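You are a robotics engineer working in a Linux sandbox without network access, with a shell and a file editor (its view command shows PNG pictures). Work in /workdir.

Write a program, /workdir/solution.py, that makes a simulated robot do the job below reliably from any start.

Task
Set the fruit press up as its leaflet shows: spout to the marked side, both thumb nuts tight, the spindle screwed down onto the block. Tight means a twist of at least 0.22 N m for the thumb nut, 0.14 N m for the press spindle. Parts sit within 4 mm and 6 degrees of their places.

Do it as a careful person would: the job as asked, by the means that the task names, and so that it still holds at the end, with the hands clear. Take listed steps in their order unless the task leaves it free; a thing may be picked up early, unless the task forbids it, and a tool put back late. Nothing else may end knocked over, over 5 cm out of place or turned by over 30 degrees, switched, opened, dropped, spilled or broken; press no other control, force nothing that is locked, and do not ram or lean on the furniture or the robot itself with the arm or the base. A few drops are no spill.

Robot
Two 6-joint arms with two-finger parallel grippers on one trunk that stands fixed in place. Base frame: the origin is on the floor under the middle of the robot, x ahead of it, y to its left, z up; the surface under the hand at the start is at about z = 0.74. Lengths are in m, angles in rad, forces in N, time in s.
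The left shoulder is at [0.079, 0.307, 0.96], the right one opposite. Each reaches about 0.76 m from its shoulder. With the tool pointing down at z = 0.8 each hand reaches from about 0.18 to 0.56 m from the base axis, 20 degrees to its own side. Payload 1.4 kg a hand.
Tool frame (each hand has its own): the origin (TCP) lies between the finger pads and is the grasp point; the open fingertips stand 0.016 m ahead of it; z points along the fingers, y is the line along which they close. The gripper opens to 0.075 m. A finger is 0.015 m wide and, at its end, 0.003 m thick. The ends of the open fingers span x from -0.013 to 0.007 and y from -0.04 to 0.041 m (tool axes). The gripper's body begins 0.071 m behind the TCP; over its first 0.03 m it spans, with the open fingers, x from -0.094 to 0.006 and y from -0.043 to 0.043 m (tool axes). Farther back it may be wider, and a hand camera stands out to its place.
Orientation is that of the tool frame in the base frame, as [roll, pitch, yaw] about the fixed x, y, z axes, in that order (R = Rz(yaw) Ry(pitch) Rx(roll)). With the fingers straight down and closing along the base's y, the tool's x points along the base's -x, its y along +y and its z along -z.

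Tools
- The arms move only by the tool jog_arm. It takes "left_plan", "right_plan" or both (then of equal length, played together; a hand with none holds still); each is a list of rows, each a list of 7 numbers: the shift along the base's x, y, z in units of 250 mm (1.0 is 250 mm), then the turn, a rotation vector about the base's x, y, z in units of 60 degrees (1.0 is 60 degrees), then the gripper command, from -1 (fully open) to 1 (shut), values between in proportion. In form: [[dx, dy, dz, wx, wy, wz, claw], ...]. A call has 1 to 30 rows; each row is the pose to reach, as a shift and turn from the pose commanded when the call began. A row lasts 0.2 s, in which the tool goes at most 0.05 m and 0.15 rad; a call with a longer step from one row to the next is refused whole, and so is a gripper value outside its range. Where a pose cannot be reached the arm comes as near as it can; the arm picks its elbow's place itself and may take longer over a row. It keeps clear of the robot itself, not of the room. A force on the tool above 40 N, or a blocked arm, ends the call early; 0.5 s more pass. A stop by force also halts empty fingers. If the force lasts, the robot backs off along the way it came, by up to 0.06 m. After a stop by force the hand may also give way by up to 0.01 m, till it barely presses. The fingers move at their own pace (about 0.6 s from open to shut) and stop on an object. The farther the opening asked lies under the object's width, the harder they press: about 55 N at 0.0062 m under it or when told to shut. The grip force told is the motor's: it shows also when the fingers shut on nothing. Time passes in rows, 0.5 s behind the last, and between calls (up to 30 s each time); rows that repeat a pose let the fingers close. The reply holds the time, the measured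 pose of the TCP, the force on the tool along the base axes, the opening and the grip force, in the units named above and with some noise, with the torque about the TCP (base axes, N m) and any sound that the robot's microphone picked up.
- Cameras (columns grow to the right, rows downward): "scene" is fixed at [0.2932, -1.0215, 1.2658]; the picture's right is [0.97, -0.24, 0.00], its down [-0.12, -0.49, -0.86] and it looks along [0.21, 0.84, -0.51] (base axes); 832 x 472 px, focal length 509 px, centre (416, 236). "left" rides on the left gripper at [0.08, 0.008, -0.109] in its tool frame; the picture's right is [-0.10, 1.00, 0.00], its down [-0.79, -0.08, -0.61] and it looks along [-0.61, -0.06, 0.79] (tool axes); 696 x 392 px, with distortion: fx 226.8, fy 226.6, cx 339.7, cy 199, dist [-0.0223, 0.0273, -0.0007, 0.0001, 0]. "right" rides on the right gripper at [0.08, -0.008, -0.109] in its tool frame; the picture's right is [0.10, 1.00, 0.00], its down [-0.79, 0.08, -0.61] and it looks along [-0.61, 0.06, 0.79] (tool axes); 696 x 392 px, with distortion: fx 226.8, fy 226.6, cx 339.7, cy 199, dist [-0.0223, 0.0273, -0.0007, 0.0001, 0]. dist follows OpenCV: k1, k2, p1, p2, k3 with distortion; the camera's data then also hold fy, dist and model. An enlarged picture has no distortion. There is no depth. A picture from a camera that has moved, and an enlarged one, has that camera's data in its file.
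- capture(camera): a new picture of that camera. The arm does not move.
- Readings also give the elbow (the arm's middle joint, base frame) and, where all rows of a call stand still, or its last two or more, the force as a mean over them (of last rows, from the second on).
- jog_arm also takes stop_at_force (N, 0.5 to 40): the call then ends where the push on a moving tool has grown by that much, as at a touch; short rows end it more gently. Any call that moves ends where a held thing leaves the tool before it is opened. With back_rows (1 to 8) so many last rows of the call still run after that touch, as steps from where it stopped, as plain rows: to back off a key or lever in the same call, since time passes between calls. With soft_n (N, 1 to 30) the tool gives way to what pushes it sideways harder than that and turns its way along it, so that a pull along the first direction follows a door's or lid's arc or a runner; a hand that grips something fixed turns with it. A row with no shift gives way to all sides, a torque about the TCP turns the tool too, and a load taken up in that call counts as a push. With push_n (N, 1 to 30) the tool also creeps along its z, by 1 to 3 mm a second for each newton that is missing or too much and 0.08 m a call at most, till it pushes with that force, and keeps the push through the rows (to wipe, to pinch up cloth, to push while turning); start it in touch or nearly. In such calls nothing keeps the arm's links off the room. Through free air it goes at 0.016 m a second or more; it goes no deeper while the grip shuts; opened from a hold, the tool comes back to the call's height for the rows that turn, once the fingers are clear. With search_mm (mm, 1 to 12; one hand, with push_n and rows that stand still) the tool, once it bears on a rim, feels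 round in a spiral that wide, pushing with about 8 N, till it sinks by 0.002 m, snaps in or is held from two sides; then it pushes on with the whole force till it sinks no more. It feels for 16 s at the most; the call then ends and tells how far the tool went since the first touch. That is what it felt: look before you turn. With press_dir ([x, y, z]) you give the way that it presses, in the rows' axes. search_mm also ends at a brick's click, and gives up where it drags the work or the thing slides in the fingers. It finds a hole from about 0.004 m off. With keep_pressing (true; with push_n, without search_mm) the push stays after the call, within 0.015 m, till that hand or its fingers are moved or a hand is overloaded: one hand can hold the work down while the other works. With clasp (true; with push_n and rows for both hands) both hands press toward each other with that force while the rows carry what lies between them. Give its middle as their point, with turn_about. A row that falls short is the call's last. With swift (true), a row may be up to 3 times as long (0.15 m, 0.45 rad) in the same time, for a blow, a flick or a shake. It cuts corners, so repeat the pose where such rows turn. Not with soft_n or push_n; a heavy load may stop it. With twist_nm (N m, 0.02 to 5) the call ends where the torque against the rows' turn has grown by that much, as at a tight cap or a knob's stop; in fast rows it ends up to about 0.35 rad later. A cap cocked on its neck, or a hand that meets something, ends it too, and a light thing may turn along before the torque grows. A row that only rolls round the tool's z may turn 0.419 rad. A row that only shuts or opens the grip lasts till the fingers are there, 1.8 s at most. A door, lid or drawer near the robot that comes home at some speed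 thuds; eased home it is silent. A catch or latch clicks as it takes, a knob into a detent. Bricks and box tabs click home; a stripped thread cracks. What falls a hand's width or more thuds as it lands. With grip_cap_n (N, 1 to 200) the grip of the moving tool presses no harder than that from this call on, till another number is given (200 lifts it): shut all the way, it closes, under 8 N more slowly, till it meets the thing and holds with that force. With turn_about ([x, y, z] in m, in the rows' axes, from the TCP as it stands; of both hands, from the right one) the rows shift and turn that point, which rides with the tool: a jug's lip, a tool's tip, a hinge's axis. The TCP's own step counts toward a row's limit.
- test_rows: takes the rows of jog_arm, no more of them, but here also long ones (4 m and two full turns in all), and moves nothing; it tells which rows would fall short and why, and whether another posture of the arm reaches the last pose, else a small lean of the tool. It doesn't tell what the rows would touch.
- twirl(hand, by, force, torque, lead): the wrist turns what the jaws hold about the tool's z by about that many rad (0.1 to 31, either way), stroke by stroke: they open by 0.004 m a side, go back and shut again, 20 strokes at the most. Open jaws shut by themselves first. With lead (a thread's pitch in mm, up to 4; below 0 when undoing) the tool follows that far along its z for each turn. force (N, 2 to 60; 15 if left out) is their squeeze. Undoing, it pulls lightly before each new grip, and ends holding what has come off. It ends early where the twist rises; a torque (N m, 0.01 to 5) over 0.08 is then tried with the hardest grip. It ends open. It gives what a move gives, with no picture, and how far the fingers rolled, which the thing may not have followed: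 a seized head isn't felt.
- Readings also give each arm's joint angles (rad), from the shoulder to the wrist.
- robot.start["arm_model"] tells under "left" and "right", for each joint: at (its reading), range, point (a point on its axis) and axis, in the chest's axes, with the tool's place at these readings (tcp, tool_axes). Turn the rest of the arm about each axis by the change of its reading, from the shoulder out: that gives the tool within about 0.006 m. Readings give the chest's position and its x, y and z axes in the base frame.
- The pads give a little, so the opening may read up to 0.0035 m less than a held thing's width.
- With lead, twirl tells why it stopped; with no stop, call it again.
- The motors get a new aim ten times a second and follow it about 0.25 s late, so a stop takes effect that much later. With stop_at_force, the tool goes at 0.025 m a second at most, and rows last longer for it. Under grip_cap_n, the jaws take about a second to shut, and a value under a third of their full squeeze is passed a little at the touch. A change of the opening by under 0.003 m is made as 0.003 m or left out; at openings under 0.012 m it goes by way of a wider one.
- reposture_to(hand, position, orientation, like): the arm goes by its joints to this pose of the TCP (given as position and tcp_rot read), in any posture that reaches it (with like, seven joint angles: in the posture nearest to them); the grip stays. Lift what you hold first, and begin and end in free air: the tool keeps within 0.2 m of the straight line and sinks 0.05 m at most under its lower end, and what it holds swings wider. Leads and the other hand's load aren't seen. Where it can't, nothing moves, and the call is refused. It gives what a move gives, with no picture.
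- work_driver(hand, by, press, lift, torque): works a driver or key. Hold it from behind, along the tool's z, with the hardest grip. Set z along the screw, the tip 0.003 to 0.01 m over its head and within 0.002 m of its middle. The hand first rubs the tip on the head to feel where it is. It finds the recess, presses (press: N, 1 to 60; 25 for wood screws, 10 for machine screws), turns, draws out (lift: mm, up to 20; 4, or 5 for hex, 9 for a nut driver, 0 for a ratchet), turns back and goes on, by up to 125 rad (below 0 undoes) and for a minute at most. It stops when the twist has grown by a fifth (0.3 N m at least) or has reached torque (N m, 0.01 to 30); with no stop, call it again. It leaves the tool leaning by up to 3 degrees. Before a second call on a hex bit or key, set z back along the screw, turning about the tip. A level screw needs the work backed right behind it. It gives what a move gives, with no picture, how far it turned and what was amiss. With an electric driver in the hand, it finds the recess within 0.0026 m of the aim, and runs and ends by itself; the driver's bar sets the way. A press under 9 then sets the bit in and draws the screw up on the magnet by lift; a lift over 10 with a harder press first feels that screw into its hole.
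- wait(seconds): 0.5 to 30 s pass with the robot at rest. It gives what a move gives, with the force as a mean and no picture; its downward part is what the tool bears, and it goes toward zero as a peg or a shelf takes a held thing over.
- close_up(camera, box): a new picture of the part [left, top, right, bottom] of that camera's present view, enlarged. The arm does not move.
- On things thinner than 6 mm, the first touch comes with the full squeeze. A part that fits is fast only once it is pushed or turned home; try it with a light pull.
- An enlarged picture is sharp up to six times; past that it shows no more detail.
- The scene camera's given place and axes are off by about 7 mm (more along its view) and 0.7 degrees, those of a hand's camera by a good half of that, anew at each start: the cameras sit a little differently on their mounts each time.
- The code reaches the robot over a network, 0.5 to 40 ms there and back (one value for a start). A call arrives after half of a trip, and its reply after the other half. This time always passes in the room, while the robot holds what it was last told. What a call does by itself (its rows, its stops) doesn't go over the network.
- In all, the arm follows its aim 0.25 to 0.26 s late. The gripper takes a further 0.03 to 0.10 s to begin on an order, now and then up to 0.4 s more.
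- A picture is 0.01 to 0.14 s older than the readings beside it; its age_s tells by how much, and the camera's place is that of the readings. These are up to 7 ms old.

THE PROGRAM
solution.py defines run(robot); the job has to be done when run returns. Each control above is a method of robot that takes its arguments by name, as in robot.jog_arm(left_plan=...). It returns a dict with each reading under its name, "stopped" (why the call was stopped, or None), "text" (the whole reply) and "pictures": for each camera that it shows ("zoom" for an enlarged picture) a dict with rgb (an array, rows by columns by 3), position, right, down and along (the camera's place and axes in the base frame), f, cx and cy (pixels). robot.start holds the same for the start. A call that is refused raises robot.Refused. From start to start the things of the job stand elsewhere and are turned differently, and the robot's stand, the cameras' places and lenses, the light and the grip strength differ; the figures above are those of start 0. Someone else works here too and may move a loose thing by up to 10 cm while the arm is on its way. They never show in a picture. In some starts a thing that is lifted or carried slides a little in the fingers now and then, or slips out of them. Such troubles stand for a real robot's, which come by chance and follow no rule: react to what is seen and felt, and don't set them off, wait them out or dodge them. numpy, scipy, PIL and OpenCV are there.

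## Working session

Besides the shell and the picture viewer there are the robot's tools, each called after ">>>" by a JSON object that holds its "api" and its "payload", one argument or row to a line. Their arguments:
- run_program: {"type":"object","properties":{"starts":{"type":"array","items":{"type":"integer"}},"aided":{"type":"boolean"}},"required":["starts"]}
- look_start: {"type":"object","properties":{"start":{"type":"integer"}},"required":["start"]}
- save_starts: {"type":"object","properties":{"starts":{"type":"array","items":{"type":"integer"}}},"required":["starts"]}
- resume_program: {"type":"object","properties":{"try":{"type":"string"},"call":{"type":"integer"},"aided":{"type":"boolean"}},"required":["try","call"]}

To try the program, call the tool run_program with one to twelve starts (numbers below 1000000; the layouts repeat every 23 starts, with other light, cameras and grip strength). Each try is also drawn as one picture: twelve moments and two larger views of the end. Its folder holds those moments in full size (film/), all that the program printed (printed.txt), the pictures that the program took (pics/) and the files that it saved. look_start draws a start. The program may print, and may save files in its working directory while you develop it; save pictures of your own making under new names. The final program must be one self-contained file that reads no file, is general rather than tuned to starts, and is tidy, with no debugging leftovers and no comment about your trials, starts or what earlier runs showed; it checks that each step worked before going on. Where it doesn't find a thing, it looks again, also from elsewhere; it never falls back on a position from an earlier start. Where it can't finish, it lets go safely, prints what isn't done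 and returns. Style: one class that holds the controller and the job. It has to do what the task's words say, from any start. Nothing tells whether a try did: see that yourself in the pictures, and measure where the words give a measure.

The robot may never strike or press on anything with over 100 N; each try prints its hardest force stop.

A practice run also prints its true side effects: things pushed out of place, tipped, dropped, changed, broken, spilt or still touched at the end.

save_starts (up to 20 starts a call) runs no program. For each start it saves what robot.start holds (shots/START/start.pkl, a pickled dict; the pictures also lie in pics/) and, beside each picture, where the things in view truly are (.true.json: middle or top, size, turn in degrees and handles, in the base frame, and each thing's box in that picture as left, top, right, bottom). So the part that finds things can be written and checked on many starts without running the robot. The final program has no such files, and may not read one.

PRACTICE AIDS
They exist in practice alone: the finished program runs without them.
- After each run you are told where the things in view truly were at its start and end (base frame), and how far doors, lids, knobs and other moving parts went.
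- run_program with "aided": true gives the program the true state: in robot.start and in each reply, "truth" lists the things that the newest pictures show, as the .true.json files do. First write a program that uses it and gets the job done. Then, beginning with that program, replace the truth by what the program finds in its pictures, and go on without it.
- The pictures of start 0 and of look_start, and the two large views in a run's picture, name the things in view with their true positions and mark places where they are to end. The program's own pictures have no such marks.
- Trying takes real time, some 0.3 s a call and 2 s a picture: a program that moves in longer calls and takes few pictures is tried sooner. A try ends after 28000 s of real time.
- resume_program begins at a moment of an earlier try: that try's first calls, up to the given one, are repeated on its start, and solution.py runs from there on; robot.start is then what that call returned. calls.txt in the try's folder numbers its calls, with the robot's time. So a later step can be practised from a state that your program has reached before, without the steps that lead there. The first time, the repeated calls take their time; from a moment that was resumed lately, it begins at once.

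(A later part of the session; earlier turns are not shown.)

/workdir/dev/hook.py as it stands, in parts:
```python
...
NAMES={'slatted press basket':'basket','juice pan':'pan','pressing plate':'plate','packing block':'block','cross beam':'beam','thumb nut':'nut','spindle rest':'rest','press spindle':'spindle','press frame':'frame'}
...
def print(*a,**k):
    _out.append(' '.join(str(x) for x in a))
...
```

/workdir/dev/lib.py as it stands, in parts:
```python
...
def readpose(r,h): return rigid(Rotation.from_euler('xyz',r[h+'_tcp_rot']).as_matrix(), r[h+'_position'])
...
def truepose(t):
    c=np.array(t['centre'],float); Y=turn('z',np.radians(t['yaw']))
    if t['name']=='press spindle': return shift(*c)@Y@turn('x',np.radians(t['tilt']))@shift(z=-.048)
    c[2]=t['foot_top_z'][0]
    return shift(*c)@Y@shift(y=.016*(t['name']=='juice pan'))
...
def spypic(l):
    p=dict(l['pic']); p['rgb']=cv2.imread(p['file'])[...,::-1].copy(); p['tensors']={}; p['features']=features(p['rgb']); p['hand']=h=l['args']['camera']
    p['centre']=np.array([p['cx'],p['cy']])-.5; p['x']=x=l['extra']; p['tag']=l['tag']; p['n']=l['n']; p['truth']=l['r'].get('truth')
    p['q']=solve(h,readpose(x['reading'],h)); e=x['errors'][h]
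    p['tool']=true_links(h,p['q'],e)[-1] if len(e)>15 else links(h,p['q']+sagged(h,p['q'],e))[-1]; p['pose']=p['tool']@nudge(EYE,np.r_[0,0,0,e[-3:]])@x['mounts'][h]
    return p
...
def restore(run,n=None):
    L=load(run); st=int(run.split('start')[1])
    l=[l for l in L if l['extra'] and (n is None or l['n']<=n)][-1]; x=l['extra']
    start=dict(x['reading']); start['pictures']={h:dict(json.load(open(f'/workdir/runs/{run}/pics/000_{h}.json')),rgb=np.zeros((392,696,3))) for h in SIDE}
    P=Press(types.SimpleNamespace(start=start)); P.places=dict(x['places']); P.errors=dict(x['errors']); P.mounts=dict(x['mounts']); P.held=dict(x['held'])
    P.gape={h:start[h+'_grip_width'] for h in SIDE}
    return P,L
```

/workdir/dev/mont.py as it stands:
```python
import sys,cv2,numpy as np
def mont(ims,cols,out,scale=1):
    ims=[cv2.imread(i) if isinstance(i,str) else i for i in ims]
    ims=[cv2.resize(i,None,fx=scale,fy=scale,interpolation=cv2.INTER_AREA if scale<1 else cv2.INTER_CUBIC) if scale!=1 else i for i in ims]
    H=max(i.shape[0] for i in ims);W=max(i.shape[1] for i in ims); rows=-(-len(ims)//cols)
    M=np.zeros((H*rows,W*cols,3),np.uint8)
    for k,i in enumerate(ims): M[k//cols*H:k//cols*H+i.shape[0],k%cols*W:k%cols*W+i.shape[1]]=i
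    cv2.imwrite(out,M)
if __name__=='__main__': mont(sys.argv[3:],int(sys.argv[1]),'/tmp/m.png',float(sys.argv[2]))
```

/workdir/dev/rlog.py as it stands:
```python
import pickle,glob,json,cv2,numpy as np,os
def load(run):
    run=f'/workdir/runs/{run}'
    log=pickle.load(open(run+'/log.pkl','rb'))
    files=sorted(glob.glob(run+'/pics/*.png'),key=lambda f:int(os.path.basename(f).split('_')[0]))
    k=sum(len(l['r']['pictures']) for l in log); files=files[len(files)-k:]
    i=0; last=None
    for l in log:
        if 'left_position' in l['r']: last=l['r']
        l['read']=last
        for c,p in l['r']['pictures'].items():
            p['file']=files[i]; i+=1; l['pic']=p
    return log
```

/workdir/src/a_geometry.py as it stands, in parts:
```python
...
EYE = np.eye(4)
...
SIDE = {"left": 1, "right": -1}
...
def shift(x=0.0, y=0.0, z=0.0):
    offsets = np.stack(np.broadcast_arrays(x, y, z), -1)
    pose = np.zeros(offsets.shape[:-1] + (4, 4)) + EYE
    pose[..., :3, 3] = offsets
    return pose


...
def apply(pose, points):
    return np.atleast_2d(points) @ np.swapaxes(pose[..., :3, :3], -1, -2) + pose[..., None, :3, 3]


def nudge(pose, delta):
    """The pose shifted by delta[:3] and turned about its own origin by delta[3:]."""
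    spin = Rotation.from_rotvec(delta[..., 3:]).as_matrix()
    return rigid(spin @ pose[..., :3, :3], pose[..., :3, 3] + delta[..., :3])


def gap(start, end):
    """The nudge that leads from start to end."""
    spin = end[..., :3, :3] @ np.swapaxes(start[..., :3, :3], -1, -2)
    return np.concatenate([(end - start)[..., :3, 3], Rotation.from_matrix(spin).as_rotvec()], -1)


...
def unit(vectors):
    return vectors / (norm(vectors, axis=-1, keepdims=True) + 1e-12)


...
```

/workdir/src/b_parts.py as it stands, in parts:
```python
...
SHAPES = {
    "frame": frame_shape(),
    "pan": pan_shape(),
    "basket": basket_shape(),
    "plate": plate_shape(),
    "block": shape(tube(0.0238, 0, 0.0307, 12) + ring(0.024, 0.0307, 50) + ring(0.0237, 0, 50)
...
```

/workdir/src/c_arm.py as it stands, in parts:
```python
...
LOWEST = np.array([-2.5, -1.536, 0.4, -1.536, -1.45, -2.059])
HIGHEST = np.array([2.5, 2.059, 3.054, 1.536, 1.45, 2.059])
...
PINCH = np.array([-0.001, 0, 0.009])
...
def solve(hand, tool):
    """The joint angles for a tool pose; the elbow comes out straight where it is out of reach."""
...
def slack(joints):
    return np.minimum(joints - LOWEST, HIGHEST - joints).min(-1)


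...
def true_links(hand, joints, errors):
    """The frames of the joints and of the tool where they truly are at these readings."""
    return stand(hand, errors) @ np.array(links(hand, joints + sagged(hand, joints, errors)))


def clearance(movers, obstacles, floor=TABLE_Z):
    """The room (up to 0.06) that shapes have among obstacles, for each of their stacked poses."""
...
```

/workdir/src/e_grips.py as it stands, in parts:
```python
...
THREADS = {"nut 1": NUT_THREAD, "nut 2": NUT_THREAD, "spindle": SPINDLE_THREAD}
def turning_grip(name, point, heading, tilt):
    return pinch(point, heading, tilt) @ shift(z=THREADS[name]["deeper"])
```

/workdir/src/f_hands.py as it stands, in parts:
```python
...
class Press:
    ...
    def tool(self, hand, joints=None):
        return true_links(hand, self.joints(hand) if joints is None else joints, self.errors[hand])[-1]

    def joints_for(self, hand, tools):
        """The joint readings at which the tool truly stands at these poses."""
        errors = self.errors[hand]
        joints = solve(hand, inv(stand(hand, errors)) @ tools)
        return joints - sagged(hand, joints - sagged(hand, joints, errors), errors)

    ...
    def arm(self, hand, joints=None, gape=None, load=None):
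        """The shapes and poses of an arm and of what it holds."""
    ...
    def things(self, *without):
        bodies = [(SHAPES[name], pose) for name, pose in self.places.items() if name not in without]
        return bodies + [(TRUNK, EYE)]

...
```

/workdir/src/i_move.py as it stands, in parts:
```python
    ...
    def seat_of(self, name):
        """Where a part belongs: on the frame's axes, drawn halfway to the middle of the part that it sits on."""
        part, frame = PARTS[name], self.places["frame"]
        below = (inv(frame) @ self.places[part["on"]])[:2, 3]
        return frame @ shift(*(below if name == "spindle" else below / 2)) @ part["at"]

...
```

```bash
cd /workdir/dev; cat lib.py | tail -32; tail -22 ../runs/018_start17/dev.txt | cut -c1-170; grep -h "sweep" ../runs/018_*/dev.txt | sed 's/np.float64//g' | awk '{gsub(/[(),]/,""); printf "%s %s %s %.2f %s tilt %.0f last %.0f span %.0f\n",$3,$4,($4=="nut"?$5:""),$(NF-4),$(NF-3),$(NF-2)*57.3,$(NF-1)*57.3,$NF*57.3}'
```

```text
        shs=[make({**par,k:par[k]+1e-5}) for k in free]
        for i,pic in enumerate(pics):
            Ms[i],_,s=match([pic],sh,Ms[i],spread(.01,.01,.1,.1),bodies(i),widths=(L,3,2)); sc.append(s); M=Ms[i]
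            eye=pic['pose'][:3,3]; e=apply(inv(M),eye)[0]
            q,uv,nrm=outline(pic,sh,M,bodies(i)); allq=apply(M,contours(sh,e)[0])
            idx=[np.argmin(norm(allq-x,axis=1)) for x in q]
            Jp=np.array([((project(pic,apply(M,contours(s2,e)[0][idx]))-uv)*nrm).sum(1)/1e-5 for s2 in shs]).T
            pos,st=crossings(pic,uv,nrm,L+2)
            local=apply(inv(pic['pose']),q)
            g=(np.c_[nrm,-(nrm*local[:,:2]).sum(1)/local[:,2]]*pic['f']/local[:,2:])@pic['pose'][:3,:3].T; J=np.c_[g,np.cross(q-M[:3,3],g)]
            w=st*np.exp(-.5*(pos/sig)**2); w=w/(w.sum(1)+.15)[:,None]; W=w.sum(1); y=(w*pos).sum(1)
            Hi=inv(J.T@(J*W[:,None])+np.eye(6)*1); B=Jp.T@(J*W[:,None])
            A+=Jp.T@(Jp*W[:,None])-B@Hi@B.T; b+=Jp.T@y-B@Hi@J.T@y
        d=np.linalg.solve(A+np.eye(len(free))/.001**2,b)*1.3
        for k,v in zip(free,d): par[k]+=v
    print({k:round(float(v)*1000,2) for k,v in par.items()},np.round(sc,2))
    return par
def spypic(l):
    p=dict(l['pic']); p['rgb']=cv2.imread(p['file'])[...,::-1].copy(); p['tensors']={}; p['features']=features(p['rgb']); p['hand']=h=l['args']['camera']
    p['centre']=np.array([p['cx'],p['cy']])-.5; p['x']=x=l['extra']; p['tag']=l['tag']; p['n']=l['n']; p['truth']=l['r'].get('truth')
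    p['q']=solve(h,readpose(x['reading'],h)); e=x['errors'][h]
    p['tool']=true_links(h,p['q'],e)[-1] if len(e)>15 else links(h,p['q']+sagged(h,p['q'],e))[-1]; p['pose']=p['tool']@nudge(EYE,np.r_[0,0,0,e[-3:]])@x['mounts'][h]
    return p
exec(open('/workdir/dev/hook.py').read().split('_print=print')[0])
import types
def restore(run,n=None):
    L=load(run); st=int(run.split('start')[1])
    l=[l for l in L if l['extra'] and (n is None or l['n']<=n)][-1]; x=l['extra']
    start=dict(x['reading']); start['pictures']={h:dict(json.load(open(f'/workdir/runs/{run}/pics/000_{h}.json')),rgb=np.zeros((392,696,3))) for h in SIDE}
    P=Press(types.SimpleNamespace(start=start)); P.places=dict(x['places']); P.errors=dict(x['errors']); P.mounts=dict(x['mounts']); P.held=dict(x['held'])
    P.gape={h:start[h+'_grip_width'] for h in SIDE}
    return P,L
[554 619s] bearing right frame 0.55 [-0.1, -1.7, 0.1, -0.0, 0.1, -0.1] 
[555 619s] gauge right nut 1 0.78 [-2.0, 1.8, -0.1, 0.2, 0.0, 0.1] vs true [-0.9, -1.7, -0.3, 0.3, 0.3, -45.4]
[556 619s] bearing left frame 0.72 [-1.0, 1.7, 0.5, -0.1, 0.0, -0.0] 
[557 619s] gauge left nut 1 0.72 [0.4, 0.6, 0.2, 1.1, -1.5, -0.9] vs true [1.5, -2.8, -0.0, 1.8, -0.8, -46.4]
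[557 619s] miss nut 1 [0.8, -3.0, -1.2, -0.6, 0.2, 0.5] F [-1.5, -0.6, -0.5] vs true [0.2, -1.0, 0.2, 0.7, 0.0, -46.0]
[563 623s] bearing right frame 0.6 [0.6, -1.5, -0.9, -0.0, 0.1, -0.1] 
[564 623s] gauge right nut 1 0.77 [-1.5, -1.4, 0.6, -0.6, 0.0, -1.8] vs true [-1.0, -3.2, 1.0, -0.5, -0.2, -47.3]
[565 623s] bearing left frame 0.72 [-1.2, 1.8, 0.7, -0.1, 0.1, -0.0] 
[566 623s] gauge left nut 1 0.7 [-2.3, 3.4, 0.8, -0.4, 0.7, 0.0] vs true [-1.8, 1.7, 1.2, -0.6, 0.5, -45.4]
[566 623s] miss nut 1 [-0.1, 1.0, -0.1, 0.5, -0.3, 0.6] F [-2.1, -1.2, -0.8] vs true [0.1, -2.0, 0.1, -0.6, 0.0, -46.1]
[567 624s] miss nut 1 [-0.2, 0.0, -5.0, 0.3, -0.2, 0.3] F [1.4, 0.7, 0.6] vs true [0.2, -1.0, -0.0, -0.4, 0.1, -45.8]
[568 625s] miss nut 1 [-0.7, 0.8, -2.4, 0.3, -0.1, 0.0] F [3.0, 1.9, 0.2] vs true [0.7, -0.8, 0.4, -0.3, 0.0, -47.5]
[569 626s] miss nut 1 [0.3, 0.5, -0.3, -0.1, 0.1, -0.2] F [1.7, 0.6, 0.8] vs true [-0.2, -0.5, 0.3, 0.2, -0.0, -48.3]
[570 628s] miss nut 1 [0.5, 0.1, -0.2, -0.2, 0.1, -0.1] F [1.9, 0.6, 2.7] vs true [-0.5, -0.1, 0.2, 0.2, 0.0, -48.4]
[571 629s] miss nut 1 [0.7, -0.0, -0.5, -0.2, 0.1, -0.1] F [2.3, 0.8, 2.6] vs true [-0.7, -0.0, 0.5, 0.2, 0.0, -48.4]
[575 633s] bearing right frame 0.69 [0.1, -1.6, -1.1, -0.1, 0.1, -0.1] 
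[576 633s] gauge right nut 1 0.75 [1.5, -0.9, 0.5, 0.4, -0.4, 2.7] vs true [0.5, -0.7, 1.2, 0.9, -0.1, -45.7]
[577 633s] bearing left frame 0.76 [-1.2, 1.7, 1.2, -0.1, 0.1, -0.0] 
[578 633s] gauge left nut 1 0.73 [-0.1, 1.4, 0.3, -0.0, 0.4, -0.7] vs true [-1.1, 1.5, 1.0, 0.2, 0.4, -49.1]
[578 633s] seated nut 1 ([0.1, -0.8, 0.6, 0.5, -0.1, 1.7], 'vs true [0.1, -0.8, 0.6, 0.5, 0.1, -46.8]', 'z', 0.1866)
Giving up: no hand can turn the nut 1. Not done: nut 1, nut 2, spindle.
real 915 sim 640.7 calls 580 in calls 769
sweep nut 1 2.25 'right' tilt 45 last -15 span 110
sweep nut 2 2.12 'right' tilt 50 last -50 span 130
sweep spindle  1.69 'right' tilt 50 last -35 span 105
sweep nut 1 2.14 'right' tilt 45 last -55 span 150
sweep nut 2 2.17 'right' tilt 50 last -80 span 150
sweep nut 2 2.17 'right' tilt 50 last -80 span 150
sweep spindle  1.67 'right' tilt 45 last -45 span 105
sweep nut 1 2.86 'left' tilt 50 last -85 span 110
sweep nut 2 2.46 'right' tilt 50 last -20 span 110
sweep spindle  1.85 'left' tilt 50 last -80 span 105
sweep nut 1 2.71 'left' tilt 50 last -90 span 130
sweep nut 2 2.43 'right' tilt 50 last -30 span 130
sweep spindle  1.75 'left' tilt 50 last -80 span 105
sweep nut 1 2.28 'left' tilt 0 last -80 span 150
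sweep nut 2 2.49 'left' tilt 10 last -65 span 130
sweep spindle  1.71 'left' tilt 40 last -40 span 105
sweep nut 1 2.20 'right' tilt 45 last -40 span 130
sweep nut 2 2.20 'right' tilt 45 last -80 span 150
sweep spindle  1.69 'right' tilt 45 last -45 span 105
sweep nut 1 2.38 'left' tilt 50 last -100 span 110
sweep nut 2 3.19 'right' tilt 50 last -65 span 90
sweep spindle  1.72 'right' tilt 50 last -35 span 105
```

```bash
cd /workdir/dev; cat > s1.py <<'P'
from lib import *
P,L=restore('018_start17'); name='nut 1'
print({h:np.round(P.errors[h],3) for h in SIDE}); print(P.places['frame'][:3,3],list(P.places))
thread, step = THREADS[name], np.radians(5)
headings = np.arange(-36, 36) * step
points = apply(P.seat_of(name), [(0, 0, thread["grip"]), (0, 0, thread["grip"] - thread["travel"])])
T2=np.radians([30,40,45,50,55,60])
tools = np.array([turning_grip(name, point, headings[:, None], T2) for point in points])
for hand in SIDE:
    joints = P.joints_for(hand, np.array([*tools, tools[0] @ shift(z=-0.03)]))
    free=slack(joints).min(0); room=clearance(P.arm(hand,joints,thread['gape']),P.things(name)).min(0)
    J=np.minimum(joints-LOWEST,HIGHEST-joints).min(0).argmin(-1)
    print(hand)
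    for i in range(12,60,2):
        if free[i].max()>-.1: print(round(np.degrees(headings[i])),*[f'{free[i,k]:.2f}j{J[i,k]}/{room[i,k]*1e3:.0f}' for k in range(len(T2))])
P
python s1.py
```

```text
{'left': array([ 0.   , -0.01 ,  0.001, -0.005,  0.021,  0.009,  0.   ,  0.031, -0.012,  0.08 ,  0.038, -0.   ,  0.004,  0.002, -0.004,  0.004, -0.011,  0.   ,  0.001,  0.004,  0.004]), 'right': array([ 0.001, -0.004,  0.003, -0.023,  0.034, -0.031, -0.   ,  0.016, -0.006,  0.061,  0.072,  0.   , -0.004,  0.004, -0.002, -0.001, -0.009,  0.004,  0.002, -0.005, -0.006])}
[ 0.5468 -0.0507  0.74  ] ['frame', 'rest', 'nut 2', 'spindle', 'leaflet', 'pan', 'basket', 'plate', 'block', 'beam', 'nut 1']
left
-90 -0.16j2/-9 -0.16j2/7 -0.16j2/7 0.17j2/7 0.36j2/7 0.46j4/7
-80 -0.16j2/1 0.23j2/6 0.45j2/6 0.62j2/6 0.63j4/6 0.55j4/6
-70 -0.16j2/5 0.52j2/4 0.69j2/4 0.82j4/4 0.75j4/4 0.68j4/4
-60 0.11j2/3 0.67j2/3 0.83j2/2 0.95j4/2 0.90j4/2 0.85j4/3
-50 0.29j2/1 0.76j2/1 0.93j2/2 1.07j2/2 1.07j4/2 1.03j4/3
-40 0.36j2/1 0.81j2/1 0.98j2/2 1.12j2/2 1.25j2/2 1.20j2/3
-30 0.38j2/1 0.83j2/1 1.00j2/2 1.14j2/1 1.27j2/2 1.18j2/2
-20 0.37j2/1 0.82j2/1 0.99j2/2 1.13j2/2 1.26j2/2 1.19j2/3
-10 0.31j2/1 0.78j2/1 0.94j2/1 1.08j2/2 1.09j4/2 1.05j4/3
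0 0.17j2/1 0.69j2/1 0.86j2/1 0.96j4/2 0.91j4/2 0.86j4/3
10 -0.16j2/1 0.56j2/1 0.73j2/1 0.83j4/2 0.76j4/2 0.70j4/3
20 -0.16j2/-2 0.32j2/1 0.53j2/1 0.69j2/2 0.63j4/2 0.56j4/3
30 -0.16j2/-7 -0.16j2/1 0.08j2/1 0.33j2/2 0.48j2/2 0.45j4/3
right
-20 -0.16j2/0 -0.16j2/-9 -0.16j2/-4 -0.16j2/1 0.19j2/2 0.41j2/3
-10 -0.16j2/-3 -0.16j2/-2 0.07j2/1 0.39j2/2 0.58j2/2 0.68j4/3
0 -0.16j2/-5 0.04j2/1 0.41j2/1 0.62j2/2 0.78j2/2 0.84j4/3
10 -0.16j2/-7 0.30j2/1 0.56j2/1 0.75j2/2 0.91j2/2 1.01j4/3
20 -0.16j2/-6 0.41j2/1 0.65j2/1 0.83j2/2 0.99j2/2 1.12j2/3
30 -0.16j2/-5 0.46j2/1 0.69j2/1 0.87j2/2 1.02j2/2 1.15j2/3
40 -0.16j2/-5 0.46j2/2 0.69j2/3 0.87j2/3 1.02j2/4 1.15j2/5
50 -0.16j2/-6 0.40j2/1 0.64j2/1 0.82j2/2 0.98j2/2 1.09j4/3
60 -0.16j2/-8 0.27j2/3 0.54j2/2 0.74j2/2 0.89j2/2 0.90j4/3
70 -0.16j2/-10 -0.08j2/4 0.37j2/4 0.59j2/4 0.76j2/0 0.73j4/-0
80 -0.16j2/-10 -0.16j2/1 -0.09j2/6 0.33j2/-0 0.54j2/-4 0.58j4/-14
90 -0.16j2/-7 -0.16j2/-10 -0.16j2/-5 -0.16j2/-4 0.02j2/-6 0.33j2/-13
```

```bash
cd /workdir/dev; cat >> s1.py <<'P'
hand='left'
for i,k in((30,2),(24,2),(30,3)):
  for s in range(3):
    j=P.joints_for(hand, np.array([*tools, tools[0] @ shift(z=-0.03)]))[s,i,k]
    B=P.arm(hand,j,thread['gape'])
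    print(s,sorted([(round(float(clearance([b],[(SHAPES[n],p)])*1e3),1),bi,n) for bi,b in enumerate(B) for n,p in P.places.items() if n!=name])[:3], apply(P.tool(hand,j),PINCH)[0]-P.seat_of(name)[:3,3])
print(inv(P.places['frame'])@P.places['beam'])
P
python s1.py | tail -13
```

```text
0 [(9.9, 4, 'beam'), (10.2, 3, 'beam'), (22.1, 3, 'frame')] [ 0.0024 -0.0014  0.0142]
1 [(1.5, 3, 'beam'), (2.0, 4, 'beam'), (22.0, 3, 'frame')] [ 0.0024 -0.0014  0.0055]
2 [(31.1, 4, 'beam'), (31.5, 3, 'beam'), (34.4, 3, 'frame')] [-0.0159  0.0092  0.0354]
0 [(9.9, 4, 'beam'), (10.2, 3, 'beam'), (22.1, 3, 'frame')] [ 0.0014 -0.0024  0.0142]
1 [(2.4, 3, 'beam'), (8.0, 4, 'beam'), (22.0, 3, 'frame')] [ 0.0014 -0.0024  0.0055]
2 [(31.0, 4, 'beam'), (31.4, 3, 'beam'), (34.4, 3, 'frame')] [-0.0092  0.0159  0.0354]
0 [(10.1, 4, 'beam'), (10.5, 3, 'beam'), (22.2, 3, 'frame')] [ 0.0027 -0.0015  0.0144]
1 [(1.5, 4, 'beam'), (1.8, 3, 'beam'), (22.0, 3, 'frame')] [ 0.0027 -0.0015  0.0057]
2 [(29.5, 4, 'beam'), (29.9, 3, 'beam'), (33.8, 3, 'frame')] [-0.0172  0.01    0.0337]
[[-0.9999  0.0104  0.0045  0.0003]
 [-0.0105 -0.9999 -0.0052 -0.0004]
 [ 0.0044 -0.0053  1.      0.1588]
 [ 0.      0.      0.      1.    ]]
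```

```bash
cd /workdir/runs; grep -B7 -A3 "steps farther" 018_start12/dev.txt | cut -c1-170; echo; grep -B12 -A12 "not in its seat" 018_start19/dev.txt | grep -v bearing | cut -c1-170
```

```text
[383 417s] plan beam right cost 7.2 final tilt 12 heading -83 at [0.     0.     0.0143]
[386 425s] look right beam 0.85 [2.3, 3.9, 1.8, 0.1, 0.0, 0.3] vs true [5.1, 0.4, 1.2, 0.5, -0.0, -180.0]
[388 427s] look right beam 0.83 [1.2, 0.0, -0.5, 0.2, 0.0, -0.0] vs true [6.3, 0.4, 0.7, 0.4, 0.2, -180.0]
[395 434s] took right beam 0.036
[402 442s] hold right beam 0.73 [-2.0, -1.4, 2.9, -0.1, -1.1, -0.0] 
[402 442s] plan beam right cost 1.27 final tilt 1 heading 90 at 
  [408] text: right hand out of reach, approached as far as the arm can: row 25 (row 25: joint 4 at its end (1 is at the shoulder); short by 0.004 m and 0.087 rad)
Trying again: row 1 steps farther than a row can; nothing moved
[410 458s] hold right beam 0.77 [-0.1, 0.0, 0.1, -0.1, 0.2, 0.2] 
[410 458s] plan beam right cost 1.27 final tilt 1 heading 90 at 
[413 465s] hold right beam 0.77 [0.1, -0.1, -0.0, 0.1, -0.2, 0.0] 

[510 601s] miss nut 1 [0.3, -0.2, 1.7, 0.3, 0.1, 0.1] F [1.7, 2.0, -0.2] vs true [0.7, -2.8, 0.3, -0.3, -0.3, -49.9]
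[511 603s] miss nut 1 [1.0, 0.3, -7.9, 0.4, -0.2, -0.2] F [-3.1, -1.8, -1.3] vs true [1.0, -3.3, -1.1, -0.4, 0.0, -49.5]
[512 604s] miss nut 1 [-0.1, -0.7, -1.6, 0.2, -0.1, -0.2] F [1.9, 2.8, 0.7] vs true [1.1, -3.3, -1.4, -0.2, -0.0, -49.5]
[513 606s] miss nut 1 [0.6, 0.2, 0.4, 0.1, -0.2, -0.1] F [-1.2, 0.3, -1.1] vs true [1.4, -3.2, -1.4, -0.2, 0.1, -49.6]
[514 607s] miss nut 1 [-1.7, -0.6, -0.4, -0.4, 0.4, -0.0] F [8.0, 7.8, 2.3] vs true [1.7, -3.4, -0.6, 0.6, -0.1, -49.7]
[515 608s] miss nut 1 [-0.5, -1.7, 0.3, -0.6, 0.4, 0.1] F [2.6, 1.9, -0.2] vs true [0.5, -2.3, -1.3, 0.7, -0.2, -49.8]
  [516] text: heard: thud
[519 611s] gauge right nut 1 0.36 [-1.3, 0.4, -11.9, -2.9, -0.9, 1.1] vs true [-46.8, -75.9, 173.8, -2.7, -0.5, 39.3]
[521 611s] gauge left nut 1 0.37 [-8.5, -2.2, -3.0, -1.4, 0.1, 0.7] vs true [-54.0, -78.5, 182.6, -0.9, 0.0, 38.9]
[521 611s] seated nut 1 None
Trying again: the nut 1 is not in its seat
[527 622s] look left nut 1 0.32 [-14.8, 30.7, -2.6, -0.0, 0.0, 7.0] vs true [-60.4, -45.7, 183.1, 0.4, -0.5, 45.2]
[529 625s] look left nut 1 0.28 [-21.8, -6.9, -1.7, -0.1, 0.0, -1.5] vs true [-67.2, -83.3, 184.0, 0.3, -0.6, 36.7]
[532 633s] look right nut 1 0.26 [-5.3, -39.1, -2.3, 0.0, 0.1, 8.4] vs true [-50.6, -115.4, 183.4, 0.5, -0.5, 46.6]
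[535 641s] look left nut 1 0.38 [-24.9, -4.5, -10.1, 2.5, 3.1, 13.3] vs true [-70.4, -80.9, 175.6, 4.0, 1.7, 51.4]
[537 645s] look left nut 1 0.34 [24.4, 6.3, 4.4, 6.7, -0.4, 5.9] vs true [-21.1, -69.8, 190.1, 6.8, -3.2, 44.1]
[540 654s] look right nut 1 0.42 [-11.6, -21.0, -16.7, 2.1, 2.8, 13.9] vs true [-57.0, -97.4, 169.0, 3.5, 1.5, 52.0]
[544 662s] scan left nut 1 0.83 1.0 [0.5939 0.2114 0.739 ] vs true [2.5, -3.3, -1.0, -0.3, -0.1, 133.9]
[546 664s] look left nut 1 0.85 [0.8, 3.4, -0.8, -0.0, -0.1, 1.0] vs true [3.2, 0.0, -1.7, -0.4, -0.1, 134.9]
[546 664s] plan nut 1 left cost 1.81 final tilt 40 heading -27 at [-0.     -0.      0.0155]
[548 667s] look left nut 1 0.85 [-0.4, -0.4, -0.0, -0.1, -0.1, -0.4] vs true [2.8, -0.4, -1.8, -0.6, -0.0, 134.5]
[550 669s] look left nut 1 0.75 [-0.1, -2.0, -0.1, -0.2, -0.1, -0.2] vs true [2.7, -2.4, -1.9, -0.8, 0.2, 134.3]
[557 675s] took left nut 1 0.0329
```

```bash
cd /workdir/runs; for s in 9 3; do awk '/INSTALL beam/{f=1} /INSTALL nut 1/{f=0} f' 018_start$s/dev.txt | grep -v -E "bearing|review" | cut -c1-150 | awk '/caught/{c++; if(c%4!=1) next} {print}' | head -60; echo; done
```

```text
INSTALL beam
[422 507s] plan beam right cost 2.52 final tilt 40 heading -55 at [-0.     0.     0.012]
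[425 514s] look right beam 0.87 [-2.0, -0.3, 0.5, -0.1, -0.0, -0.2] vs true [-1.6, -2.3, 0.1, -0.4, 0.1, -0.1]
[427 516s] look right beam 0.86 [0.4, 0.2, 0.4, -0.1, -0.0, -0.0] vs true [-1.2, -2.2, 0.5, -0.5, 0.1, -0.1]
[434 522s] took right beam 0.0359
[438 527s] hold right beam 0.79 [-0.2, 0.1, 0.6, -0.4, 0.3, -0.0] 
[438 527s] plan beam right cost 1.25 final tilt 40 heading -270 at 
  [439] text: right hand out of reach, approached as far as the arm can: row 25 (row 25: joint 4 at its end (1 is at the shoulder); short by 0.009 m a
[444 541s] hold right beam 0.76 [-0.2, -0.0, 0.1, 0.3, 0.4, 0.1] 
[447 545s] gauge right beam 0.74 [-0.0, 0.0, 0.0, 0.0, 0.2, -0.0] vs true [1.1, -0.7, 2.0, 0.6, 0.7, 0.3]
[449 545s] gauge left beam 0.78 [1.8, -1.3, -1.3, -0.8, -0.7, -0.5] vs true [3.0, -2.0, 0.6, -0.3, -0.2, -0.1]
[449 545s] miss beam [0.4, -0.6, -8.9, -0.0, -0.3, -0.3] F [2.0, 0.2, -4.8] vs true [1.6, -1.4, 0.9, 0.0, 0.3, 0.3]
[456 549s] gauge right beam 0.74 [-0.5, 0.7, 1.0, 0.5, 0.4, 0.0] vs true [1.7, -1.4, 1.7, 0.6, 0.3, -0.1]
[458 549s] gauge left beam 0.74 [0.9, 0.5, -0.4, -0.4, -0.5, -0.3] vs true [3.0, -1.7, 0.3, -0.4, -0.6, -0.4]
[458 549s] miss beam [-0.3, -0.5, 0.6, 0.0, 0.2, 0.1] F [1.6, -0.4, -3.0] vs true [2.3, -1.5, 0.4, -0.0, -0.2, -0.1]
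[459 551s] miss beam [0.5, -1.1, -35.8, 0.1, 0.0, -0.1] F [-6.9, 0.0, -6.8] vs true [2.5, -0.9, 0.8, -0.1, -0.0, 0.1]
[460 552s] miss beam [0.3, 0.6, -34.6, 0.1, 0.0, 0.0] F [-9.1, 0.2, -6.8] vs true [2.7, -2.6, 0.6, -0.1, -0.0, -0.0]
[461 553s] miss beam [-1.2, 0.1, -32.0, 0.1, 0.4, -0.1] F [1.4, -1.0, -3.3] vs true [3.2, -2.1, 1.0, -0.1, -0.4, 0.1]
[462 554s] caught 0.0307 0.0149
[478 566s] caught 0.0301 0.0287
[494 578s] caught 0.0294 0.0439
Trying again: the beam doesn't go in
[511 595s] hold right beam 0.79 [-0.7, 0.2, 1.4, 1.1, 0.3, -0.1] 
[511 595s] plan beam right cost 1.21 final tilt 39 heading -270 at 
[514 598s] hold right beam 0.76 [0.1, 0.1, 0.1, 0.1, 0.3, -0.1] 
[517 600s] gauge right beam 0.74 [0.0, -0.0, 0.0, -0.0, 0.0, -0.0] vs true [2.0, -2.7, 1.8, -0.3, 0.3, -0.0]
[519 600s] gauge left beam 0.75 [0.9, 0.6, -1.3, -1.0, -0.9, -0.1] vs true [2.9, -2.1, 0.5, -1.2, -0.7, -0.2]
[519 600s] miss beam [-1.5, 0.0, -9.5, 0.9, 0.2, -0.0] F [-2.7, -0.4, -4.9] vs true [2.5, -2.0, 0.5, -0.9, -0.2, 0.0]
[526 605s] gauge right beam 0.79 [-0.6, -0.7, 1.3, 0.7, 0.2, 0.1] vs true [1.5, -1.1, 1.7, 0.7, -0.4, 0.1]
[528 605s] gauge left beam 0.78 [1.2, -1.3, -0.3, -0.2, -0.2, -0.2] vs true [3.2, -1.6, 0.1, -0.2, -0.8, -0.1]
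[528 605s] miss beam [-1.4, 0.1, -2.2, -0.1, 0.6, -0.1] F [3.9, 0.9, -2.5] vs true [2.4, -1.2, 0.2, 0.1, -0.6, 0.1]
[535 608s] gauge right beam 0.77 [-0.8, 0.1, 1.4, 0.6, 0.5, -0.0] vs true [1.2, -0.8, 2.3, 0.6, 0.6, -0.0]
[537 608s] gauge left beam 0.74 [-0.1, -0.6, 0.1, -0.2, -0.3, -0.1] vs true [1.9, -1.5, 1.0, -0.2, -0.2, -0.1]
[537 608s] miss beam [0.4, 0.3, 1.0, -0.1, -0.1, -0.0] F [1.8, 0.2, -2.8] vs true [1.6, -1.3, 1.0, 0.1, 0.1, 0.0]
[538 610s] miss beam [0.9, 0.2, -33.7, -0.0, -0.2, -0.1] F [3.9, 0.0, -3.5] vs true [2.1, -1.2, 0.7, 0.0, 0.2, 0.1]
[539 611s] miss beam [-0.6, 0.8, -32.7, 0.2, -0.0, 0.1] F [2.5, 0.6, -3.2] vs true [1.5, -0.8, 0.7, -0.2, 0.0, -0.1]
[540 612s] miss beam [-0.5, -0.5, -29.5, 0.2, -0.0, -0.1] F [0.9, -0.6, -2.0] vs true [1.5, -0.5, 0.5, -0.2, 0.0, 0.1]
[541 613s] miss beam [-1.3, 0.7, -19.0, 0.1, 0.3, -0.0] F [3.7, 0.5, -3.7] vs true [2.3, -1.7, 1.0, -0.1, -0.3, 0.0]
[542 614s] miss beam [-0.5, -0.5, -15.7, 0.1, 0.3, 0.1] F [4.2, 0.0, -3.1] vs true [1.5, -0.5, 1.7, -0.1, -0.3, -0.1]
[543 616s] miss beam [-0.6, -0.1, -11.3, 0.1, 0.5, 0.0] F [1.4, 0.6, -3.5] vs true [1.6, -0.9, 0.3, -0.1, -0.5, -0.0]
[544 617s] miss beam [-0.9, 1.0, -2.5, 0.0, 0.5, 0.2] F [-3.1, 0.6, -4.5] vs true [1.9, -2.0, 0.5, -0.0, -0.5, -0.2]
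[545 618s] miss beam [-0.6, -0.4, -0.4, -0.1, 0.4, -0.1] F [-1.1, 0.1, -2.6] vs true [1.6, -0.6, 0.4, 0.1, -0.4, 0.1]
[546 619s] miss beam [-0.6, -0.3, -0.2, -0.2, 0.0, -0.1] F [-1.2, 0.7, -2.0] vs true [1.6, -0.7, 0.2, 0.2, -0.0, 0.1]
[551 624s] gauge right beam 0.63 [-1.2, 0.6, 0.2, 0.9, 1.7, -0.3] vs true [1.5, 2.5, 1.0, -0.1, -4.5, -0.2]
[553 624s] gauge left beam 0.79 [-1.2, -3.1, -0.7, 0.7, 4.9, -0.3] vs true [1.4, -1.1, 0.1, -0.3, -1.3, -0.1]
[553 624s] seated beam ([-0.4, -0.9, 1.3, -0.5, -2.4, -0.0], 'vs true [0.6, 0.1, 1.3, -0.5, -2.4, -0.0]', 'z', 0.1573)

INSTALL beam
[384 428s] plan beam right cost 2.7 final tilt 45 heading -7 at [-0.     0.     0.012]
[387 435s] look right beam 0.85 [-2.9, 0.2, 0.6, -0.0, -0.0, 0.1] vs true [1.3, -2.6, -1.3, -0.2, -0.3, 0.3]
[389 436s] look right beam 0.77 [-0.4, 0.0, -0.1, -0.0, 0.0, 0.1] vs true [0.9, -2.6, -1.4, -0.2, -0.3, 0.3]
[396 443s] took right beam 0.0357
[400 448s] hold right beam 0.76 [0.1, 0.3, 0.4, -0.3, -0.7, -0.1] 
[400 448s] plan beam right cost 0.88 final tilt 44 heading 90 at 
[405 458s] hold right beam 0.7 [-0.1, -0.5, -2.0, -0.5, 0.1, 0.0] 
[408 461s] gauge right beam 0.68 [-0.2, -0.1, -0.5, -0.3, 0.3, 0.1] vs true [1.3, 0.1, 0.8, -0.3, 0.5, -0.2]
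[410 461s] gauge left beam 0.75 [2.7, -3.0, -3.1, -1.2, -1.2, -0.8] vs true [4.3, -2.8, -1.8, -1.2, -1.0, -1.0]
[410 461s] miss beam [1.0, 1.3, -6.6, 0.7, -0.1, -0.6] F [0.1, -0.5, -4.1] vs true [2.0, -1.3, -0.4, -0.7, 0.0, -0.4]
[417 467s] gauge right beam 0.65 [-0.5, 1.4, 1.2, 0.4, 0.4, 0.2] vs true [1.8, 0.5, 0.2, 0.5, -0.3, 0.2]
[419 467s] gauge left beam 0.75 [3.3, -1.8, -1.5, -0.6, -0.9, -0.8] vs true [5.6, -2.7, -2.6, -0.5, -1.6, -0.8]
[419 467s] miss beam [-1.3, -0.8, -3.8, -0.1, 0.7, 0.1] F [1.1, 0.6, -3.6] vs true [3.3, -1.2, -1.2, 0.1, -0.7, -0.1]
[426 471s] gauge right beam 0.65 [-1.8, 1.7, 1.3, 0.4, 0.4, 0.5] vs true [0.8, 0.1, 1.0, 0.4, 0.5, 0.2]
[428 471s] gauge left beam 0.72 [1.9, -1.0, -2.3, -0.7, -0.9, -0.6] vs true [4.6, -2.6, -2.5, -0.7, -0.8, -0.8]
[428 471s] miss beam [0.5, -0.8, 2.2, 0.1, -0.1, 0.1] F [2.7, 1.5, -2.2] vs true [2.5, -1.2, -1.2, -0.1, 0.1, -0.1]
[429 473s] miss beam [-0.1, 0.3, -35.4, 0.2, 0.1, -0.3] F [0.3, -0.4, -4.6] vs true [3.1, -2.3, -1.6, -0.2, -0.1, 0.3]
[430 474s] miss beam [1.3, 0.7, -30.7, 0.4, -0.2, -0.2] F [-6.4, -4.1, -6.3] vs true [2.7, -2.7, -1.3, -0.4, 0.2, 0.2]
[431 475s] miss beam [-1.7, -0.6, -30.8, -0.1, 0.2, 0.2] F [3.6, 1.5, -3.3] vs true [3.7, -2.4, -0.2, 0.1, -0.2, -0.2]
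[432 476s] caught 0.0305 0.0096
[442 484s] caught 0.0289 0.0204
[459 496s] caught 0.0282 0.0401
Trying again: the beam doesn't go in
[475 512s] hold right beam 0.74 [-1.2, 1.4, 3.0, 0.5, 0.1, 0.1] 
[475 512s] plan beam right cost 0.86 final tilt 45 heading 90 at 
[478 514s] hold right beam 0.66 [-0.2, -0.1, -0.3, -0.2, 0.2, 0.1] 
[481 517s] gauge right beam 0.65 [0.0, -0.0, -0.2, -0.1, 0.1, -0.0] vs true [2.1, -0.6, 1.9, -0.7, 0.3, -0.0]
[483 517s] gauge left beam 0.73 [2.3, -1.9, -3.0, -1.3, -0.9, -0.9] vs true [4.4, -2.5, -1.0, -1.9, -0.7, -0.9]
[483 517s] miss beam [-0.3, 1.4, -7.2, 1.2, -0.1, 0.2] F [0.5, 0.9, -4.0] vs true [2.3, -1.4, 0.2, -1.2, 0.1, -0.2]
[490 522s] gauge right beam 0.65 [-0.3, 0.7, 1.4, 0.4, 0.3, 0.1] vs true [2.1, -1.6, 1.6, 0.2, 0.7, -0.1]
[492 522s] gauge left beam 0.72 [2.2, -0.2, -1.8, -0.8, -0.9, -0.8] vs true [4.5, -2.5, -1.6, -1.0, -0.4, -1.0]
[492 522s] miss beam [1.3, 0.6, 5.6, 0.3, -0.4, 0.3] F [0.3, -0.1, -5.2] vs true [2.7, -1.6, -0.6, -0.3, 0.4, -0.3]
[499 527s] gauge right beam 0.64 [-0.8, 0.1, 2.0, 0.5, 0.4, 0.3] vs true [2.6, -2.4, 0.8, 0.4, 0.4, 0.3]
[501 527s] gauge left beam 0.74 [1.5, -0.3, 0.2, -0.5, -0.9, -0.5] vs true [4.9, -2.8, -1.0, -0.6, -0.9, -0.5]
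[501 527s] miss beam [-0.6, 0.2, -0.6, 0.1, -0.0, -0.1] F [-9.7, -3.6, -7.9] vs true [3.6, -2.2, -0.4, -0.1, 0.0, 0.1]
[502 528s] miss beam [0.7, 0.3, -33.0, 0.3, -0.5, -0.2] F [1.8, 1.4, -3.0] vs true [3.3, -1.3, -0.0, -0.3, 0.5, 0.2]
[503 529s] miss beam [-0.2, -0.6, -31.1, -0.2, 0.1, 0.1] F [8.1, 4.3, -2.3] vs true [3.2, -1.4, 0.1, 0.2, -0.1, -0.1]
[504 530s] miss beam [-0.6, -0.1, -31.1, -0.3, 0.4, 0.2] F [2.1, 1.1, -1.5] vs true [3.6, -1.9, 0.1, 0.3, -0.4, -0.2]
[505 532s] miss beam [-1.0, -0.2, -30.2, -0.4, 0.5, 0.3] F [0.3, -0.3, 0.9] vs true [4.0, -1.8, -0.8, 0.4, -0.5, -0.3]
[511 537s] caught 0.0288 0.0268
[525 547s] miss beam [-1.3, -0.4, -14.8, 1.4, -0.5, 0.3] F [-5.4, -3.7, -3.0] vs true [2.3, -0.6, -2.2, -1.4, 0.5, -0.3]
[526 548s] miss beam [-0.4, -1.6, -5.1, -0.6, -0.4, -0.2] F [2.8, 0.4, 0.5] vs true [1.4, 0.6, -0.9, 0.6, 0.4, 0.2]
[527 550s] miss beam [-0.7, -1.4, -4.1, -0.8, 0.0, -0.2] F [4.0, 0.5, -0.2] vs true [1.6, 0.4, -1.9, 0.8, -0.0, 0.2]
[528 551s] miss beam [-0.6, -1.4, 0.1, -0.8, 0.3, -0.2] F [3.7, 0.9, 0.5] vs true [1.6, 0.4, -2.1, 0.8, -0.3, 0.2]
[529 552s] miss beam [-0.3, -1.1, -0.3, -0.5, 0.2, -0.0] F [1.2, -0.8, -0.7] vs true [1.3, 0.1, -1.7, 0.5, -0.2, 0.0]
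[534 556s] gauge right beam 0.82 [-1.5, -1.1, 3.5, 0.5, 0.5, 0.2] vs true [0.6, -1.4, 3.8, 0.8, 0.4, 0.2]
[536 556s] gauge left beam 0.77 [0.5, -1.6, -1.4, -0.8, -0.8, -0.0] vs true [2.7, -1.9, -1.1, -0.4, -0.9, 0.0]
[536 556s] seated beam ([-0.7, 0.9, 2.2, 0.2, -0.2, 0.4], 'vs true [0.3, -0.1, 2.2, 0.2, -0.2, 0.4]', 'z', 0.1582)
```

```bash
cd /workdir/dev; sed -n 1,14p lib.py; cat > gs.py <<'P'
from lib import *
import glob,re
rows=[]
for d in sorted(glob.glob('/workdir/runs/018_start*')):
    run=os.path.basename(d); L=load(run); F=None
    for l in L:
        for t in l['r'].get('truth') or []:
            if t['name']=='press frame': F=truepose(t)
    for i,l in enumerate(L):
        if l['tag']=='gauge' and l['fit'][3]>.45:
            n,g,p,sc=l['fit']; x=l['extra']; h=l['args']['camera']; b=L[i-1]; fr=x['places']['frame']
            c=[truepose(t) for t in l['r']['truth'] if NAMES.get(t['name'])==n.split()[0]]
            if not c: continue
            T=min(c,key=lambda P:norm(P[:3,3]-p[:3,3])); e=gap(T,F@inv(fr)@p)[:3]
            if norm(e)>.015: continue
            q=solve(h,readpose(x['reading'],h)); er=x['errors'][h]; cam=true_links(h,q,er)[-1]@nudge(EYE,np.r_[0,0,0,er[-3:]])@x['mounts'][h]
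            ray=p[:3,3]-cam[:3,3]; u=unit(ray); side=unit(np.cross(u,(0,0,1))); up=np.cross(side,u)
            rows.append((run,n.split()[0],'hold' if x['held'][h] else 'watch' if norm(ray)>.2 else 'near',norm(ray),e@u,e@side,e@up,b['fit'][3],sc,l['n']))
for role in('hold','near','watch'):
    for n in('pan','basket','plate','block','beam','nut','spindle'):
        r=np.array([x[3:9] for x in rows if x[1]==n and x[2]==role])
        if len(r): print(role,n,len(r),'d %.2f'%r[:,0].mean(),*['%s %.1f±%.1f'%(k,r[:,i].mean()*1e3,r[:,i].std()*1e3) for k,i in(('ray',1),('side',2),('up',3))],'bear %.2f'%r[:,4].mean())
for run in sorted({x[0] for x in rows}):
    r=np.array([x[3:9] for x in rows if x[0]==run and x[2]=='watch']); print(run,*['%s %.1f±%.1f'%(k,r[:,i].mean()*1e3,r[:,i].std()*1e3) for k,i in(('ray',1),('side',2),('up',3))])
P
OMP_NUM_THREADS=1 python gs.py; grep -B22 "thud" ../runs/018_start19/dev.txt | head -17| cut -c1-150
```

```text
import glob,sys,os,pickle,json,time
import numpy as np
np.set_printoptions(precision=4,suppress=True,linewidth=170)
def source(upto='z'):
    return '\n\n'.join(open(f).read().rstrip('\n')+'\n' for f in sorted(glob.glob('/workdir/src/*.py')) if os.path.basename(f)[0]<=upto)
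exec(compile(source(),'sol','exec'))
from rlog import load
from mont import mont
def readpose(r,h): return rigid(Rotation.from_euler('xyz',r[h+'_tcp_rot']).as_matrix(), r[h+'_position'])
CAM0={h:rigid(np.array([[-0.0974*s,-0.787,-0.6092],[0.9953,-0.077*s,-0.0597*s],[0,-0.6122,0.7907]]),(0.0801,0.0079*s,-0.109)) for h,s in SIDE.items()}
for h in CAM0: CAM0[h][:3,:3]=Rotation.from_matrix(CAM0[h][:3,:3]).as_matrix()
def loadpic(l):
    p=dict(l['pic']); p['rgb']=cv2.imread(p['file'])[...,::-1].copy()
    if 'dist' in p:
hold pan 20 d 0.16 ray 0.1±1.0 side 0.2±0.5 up 0.5±1.1 bear 0.78
hold basket 19 d 0.19 ray -0.5±1.3 side 0.4±0.6 up 0.1±0.5 bear 0.72
hold plate 18 d 0.16 ray 0.0±0.7 side -0.1±0.4 up -0.0±0.5 bear 0.69
hold block 20 d 0.15 ray -0.6±1.1 side 0.2±0.4 up 0.4±0.5 bear 0.70
hold beam 27 d 0.16 ray -1.0±1.0 side 0.5±1.4 up 0.5±1.0 bear 0.40
hold nut 43 d 0.15 ray -0.1±1.8 side 0.2±0.7 up 0.3±0.8 bear 0.71
hold spindle 14 d 0.14 ray 1.4±2.3 side -0.4±1.4 up -0.6±1.1 bear 0.28
near pan 3 d 0.20 ray 0.2±0.6 side -0.0±0.0 up -0.4±0.4 bear 0.80
near plate 6 d 0.20 ray -0.3±0.8 side 0.3±0.3 up 0.2±0.4 bear 0.72
near block 7 d 0.20 ray -0.0±0.7 side 0.1±0.3 up 0.4±0.5 bear 0.71
near beam 6 d 0.19 ray -0.4±2.1 side 0.8±0.6 up 1.2±1.5 bear 0.73
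near nut 12 d 0.19 ray 0.4±0.8 side 0.3±0.4 up 0.9±0.4 bear 0.75
near spindle 7 d 0.18 ray 1.8±2.1 side -0.1±0.5 up -0.5±1.0 bear 0.77
watch pan 33 d 0.33 ray -0.8±1.4 side -0.1±0.5 up 0.4±0.6 bear 0.73
watch basket 35 d 0.35 ray 0.1±0.7 side 0.2±0.6 up 0.5±0.4 bear 0.71
watch plate 28 d 0.32 ray 0.2±1.0 side 0.1±0.4 up 0.0±0.4 bear 0.72
watch block 29 d 0.31 ray 0.4±1.2 side 0.0±0.4 up 0.2±0.4 bear 0.71
watch beam 37 d 0.31 ray 2.5±2.1 side -0.3±0.5 up 1.1±0.7 bear 0.73
watch nut 58 d 0.31 ray 0.3±2.2 side -0.1±0.7 up 0.5±0.8 bear 0.71
watch spindle 21 d 0.35 ray 0.3±1.8 side -0.4±0.6 up 0.4±0.4 bear 0.80
018_start0 ray 0.6±1.6 side -0.0±0.5 up 0.5±0.4
018_start12 ray 0.3±2.0 side 0.0±0.5 up 0.6±0.6
018_start17 ray 0.5±1.6 side -0.0±0.6 up 0.6±0.8
018_start19 ray 0.1±1.8 side 0.0±0.4 up 0.4±0.7
018_start3 ray 1.4±2.3 side -0.0±0.6 up 0.6±0.5
018_start5 ray 0.2±2.0 side -0.2±0.7 up 0.4±0.5
018_start8 ray -0.2±1.4 side -0.2±0.7 up 0.1±1.0
018_start9 ray 0.6±1.9 side -0.0±0.4 up 0.6±0.5
[476 566s] plan nut 1 right cost 2.28 final tilt 50 heading 54 at [ 0.     -0.      0.0155]
[479 571s] look right nut 1 0.78 [-1.1, -5.0, -0.2, 0.4, -0.2, -1.1] vs true [2.6, -4.2, -0.8, 0.6, -0.5, -46.1]
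[481 573s] look right nut 1 0.79 [-0.5, 1.8, -0.2, 0.1, 0.1, 0.7] vs true [2.1, -2.4, -1.0, 0.7, -0.4, -45.4]
[488 580s] took right nut 1 0.031
[491 582s] hold right nut 1 0.81 [-0.6, -1.3, -0.2, -0.2, -0.2, -0.2] 
[491 582s] plan nut 1 right cost 1.37 final tilt 49 heading 41 at 
[496 592s] hold right nut 1 0.83 [-0.5, -0.8, 0.0, -0.2, -0.0, 0.0] 
[498 596s] bearing right frame 0.56 [-0.4, 1.4, 0.5, 0.1, 0.0, 0.0] 
[499 596s] gauge right nut 1 0.81 [-0.1, -1.5, -0.6, -0.2, -0.1, 0.5] vs true [-2.8, -4.5, -1.0, 0.0, -0.3, -49.3]
[500 596s] bearing left frame 0.69 [-0.1, -0.0, 0.4, -0.1, 0.1, -0.0] 
[501 596s] gauge left nut 1 0.82 [0.6, 5.4, 0.6, -0.3, 0.1, -0.8] vs true [-2.0, 2.4, 0.2, -0.2, -0.2, -50.6]
[501 596s] miss nut 1 [-1.1, -0.4, -11.6, 0.2, 0.3, 0.3] F [-3.6, -3.4, -2.2] vs true [0.1, -1.6, -1.4, 0.0, -0.4, -50.0]
[507 601s] bearing right frame 0.66 [-0.4, -0.9, -0.4, -0.0, 0.1, -0.0] 
[508 601s] gauge right nut 1 0.77 [-3.2, -2.5, 1.6, -0.1, -0.2, -0.6] vs true [-1.9, -5.5, 0.1, 0.2, -0.2, -50.5]
[509 601s] bearing left frame 0.73 [-0.6, 0.2, 0.4, -0.1, 0.1, -0.1] 
[510 601s] gauge left nut 1 0.67 [-1.3, 1.5, -1.0, -1.3, 0.1, 0.1] vs true [-0.1, -1.5, -0.5, -1.1, -0.4, -49.8]
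[510 601s] miss nut 1 [0.3, -0.2, 1.7, 0.3, 0.1, 0.1] F [1.7, 2.0, -0.2] vs true [0.7, -2.8, 0.3, -0.3, -0.3, -49.9]
```

```bash
cd /workdir/dev; cat > s2.py <<'P'
from lib import *
L=load('018_start19')
for l in L:
    if 505<=l['n']<=518 and l['name']=='jog_arm':
        t=[t for t in l['r']['truth'] if t['name']=='thumb nut']; r=l['r']
        print(l['n'],[(x['centre'],x['tilt']) for x in t if x['centre'][1]>0],r['right_contact_force'],r['right_grip_width'])
ims=[]
for l in L:
    if l['n'] in(507,508,509,510):
        p=spypic(l); n,g,q,sc=l['fit']; ims.append(cv2.resize(p['rgb'],(696,392)))
im=np.vstack([np.hstack(ims[:2]),np.hstack(ims[2:])]); cv2.imwrite('/tmp/a.png',im[...,::-1])
P
python s2.py; sed -n 15,40p lib.py | grep -A8 "def draw"
```

```text
505 [([0.545, 0.142, 0.953], 1)] [-8.6, -8.3, -3.0] 0.031
506 [([0.544, 0.141, 0.947], 0)] [1.7, 2.0, -0.2] 0.031
511 [([0.543, 0.141, 0.946], 1)] [-3.1, -1.8, -1.3] 0.031
512 [([0.544, 0.142, 0.94], 1)] [1.9, 2.8, 0.7] 0.031
513 [([0.543, 0.141, 0.938], 1)] [-1.2, 0.3, -1.1] 0.031
514 [([0.545, 0.142, 0.938], 1)] [8.0, 7.8, 2.3] 0.031
515 [([0.545, 0.142, 0.938], 1)] [2.6, 1.9, -0.2] 0.031
516 [([0.583, 0.215, 0.755], 25)] [1.8, 1.5, 0.6] 0.0529
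517 [([0.591, 0.216, 0.751], 0)] [2.6, 2.9, 1.3] 0.0529
def draw(pic,items,bodies=(),k=2,crop=True,r=16):
    im=cv2.resize(np.ascontiguousarray(pic['rgb'][...,::-1]),None,fx=k,fy=k,interpolation=cv2.INTER_CUBIC); allp=[]
    for j,(form,pose) in enumerate(items):
        _,uv,_=outline(pic,form,pose,list(bodies)+[it for i,it in enumerate(items) if i!=j]); uv=(uv+.5)*k-.5; allp.append(uv)
        for p in uv: cv2.circle(im,(int(p[0]*16),int(p[1]*16)),r,[(255,255,0),(0,255,0),(255,0,255)][j%3],-1,cv2.LINE_AA,4)
    allp=np.vstack(allp)
    if crop and len(allp):
        a=np.maximum(allp.min(0)-25,0).astype(int); b=(allp.max(0)+25).astype(int); im=im[a[1]:b[1],a[0]:b[0]]
    return im
```

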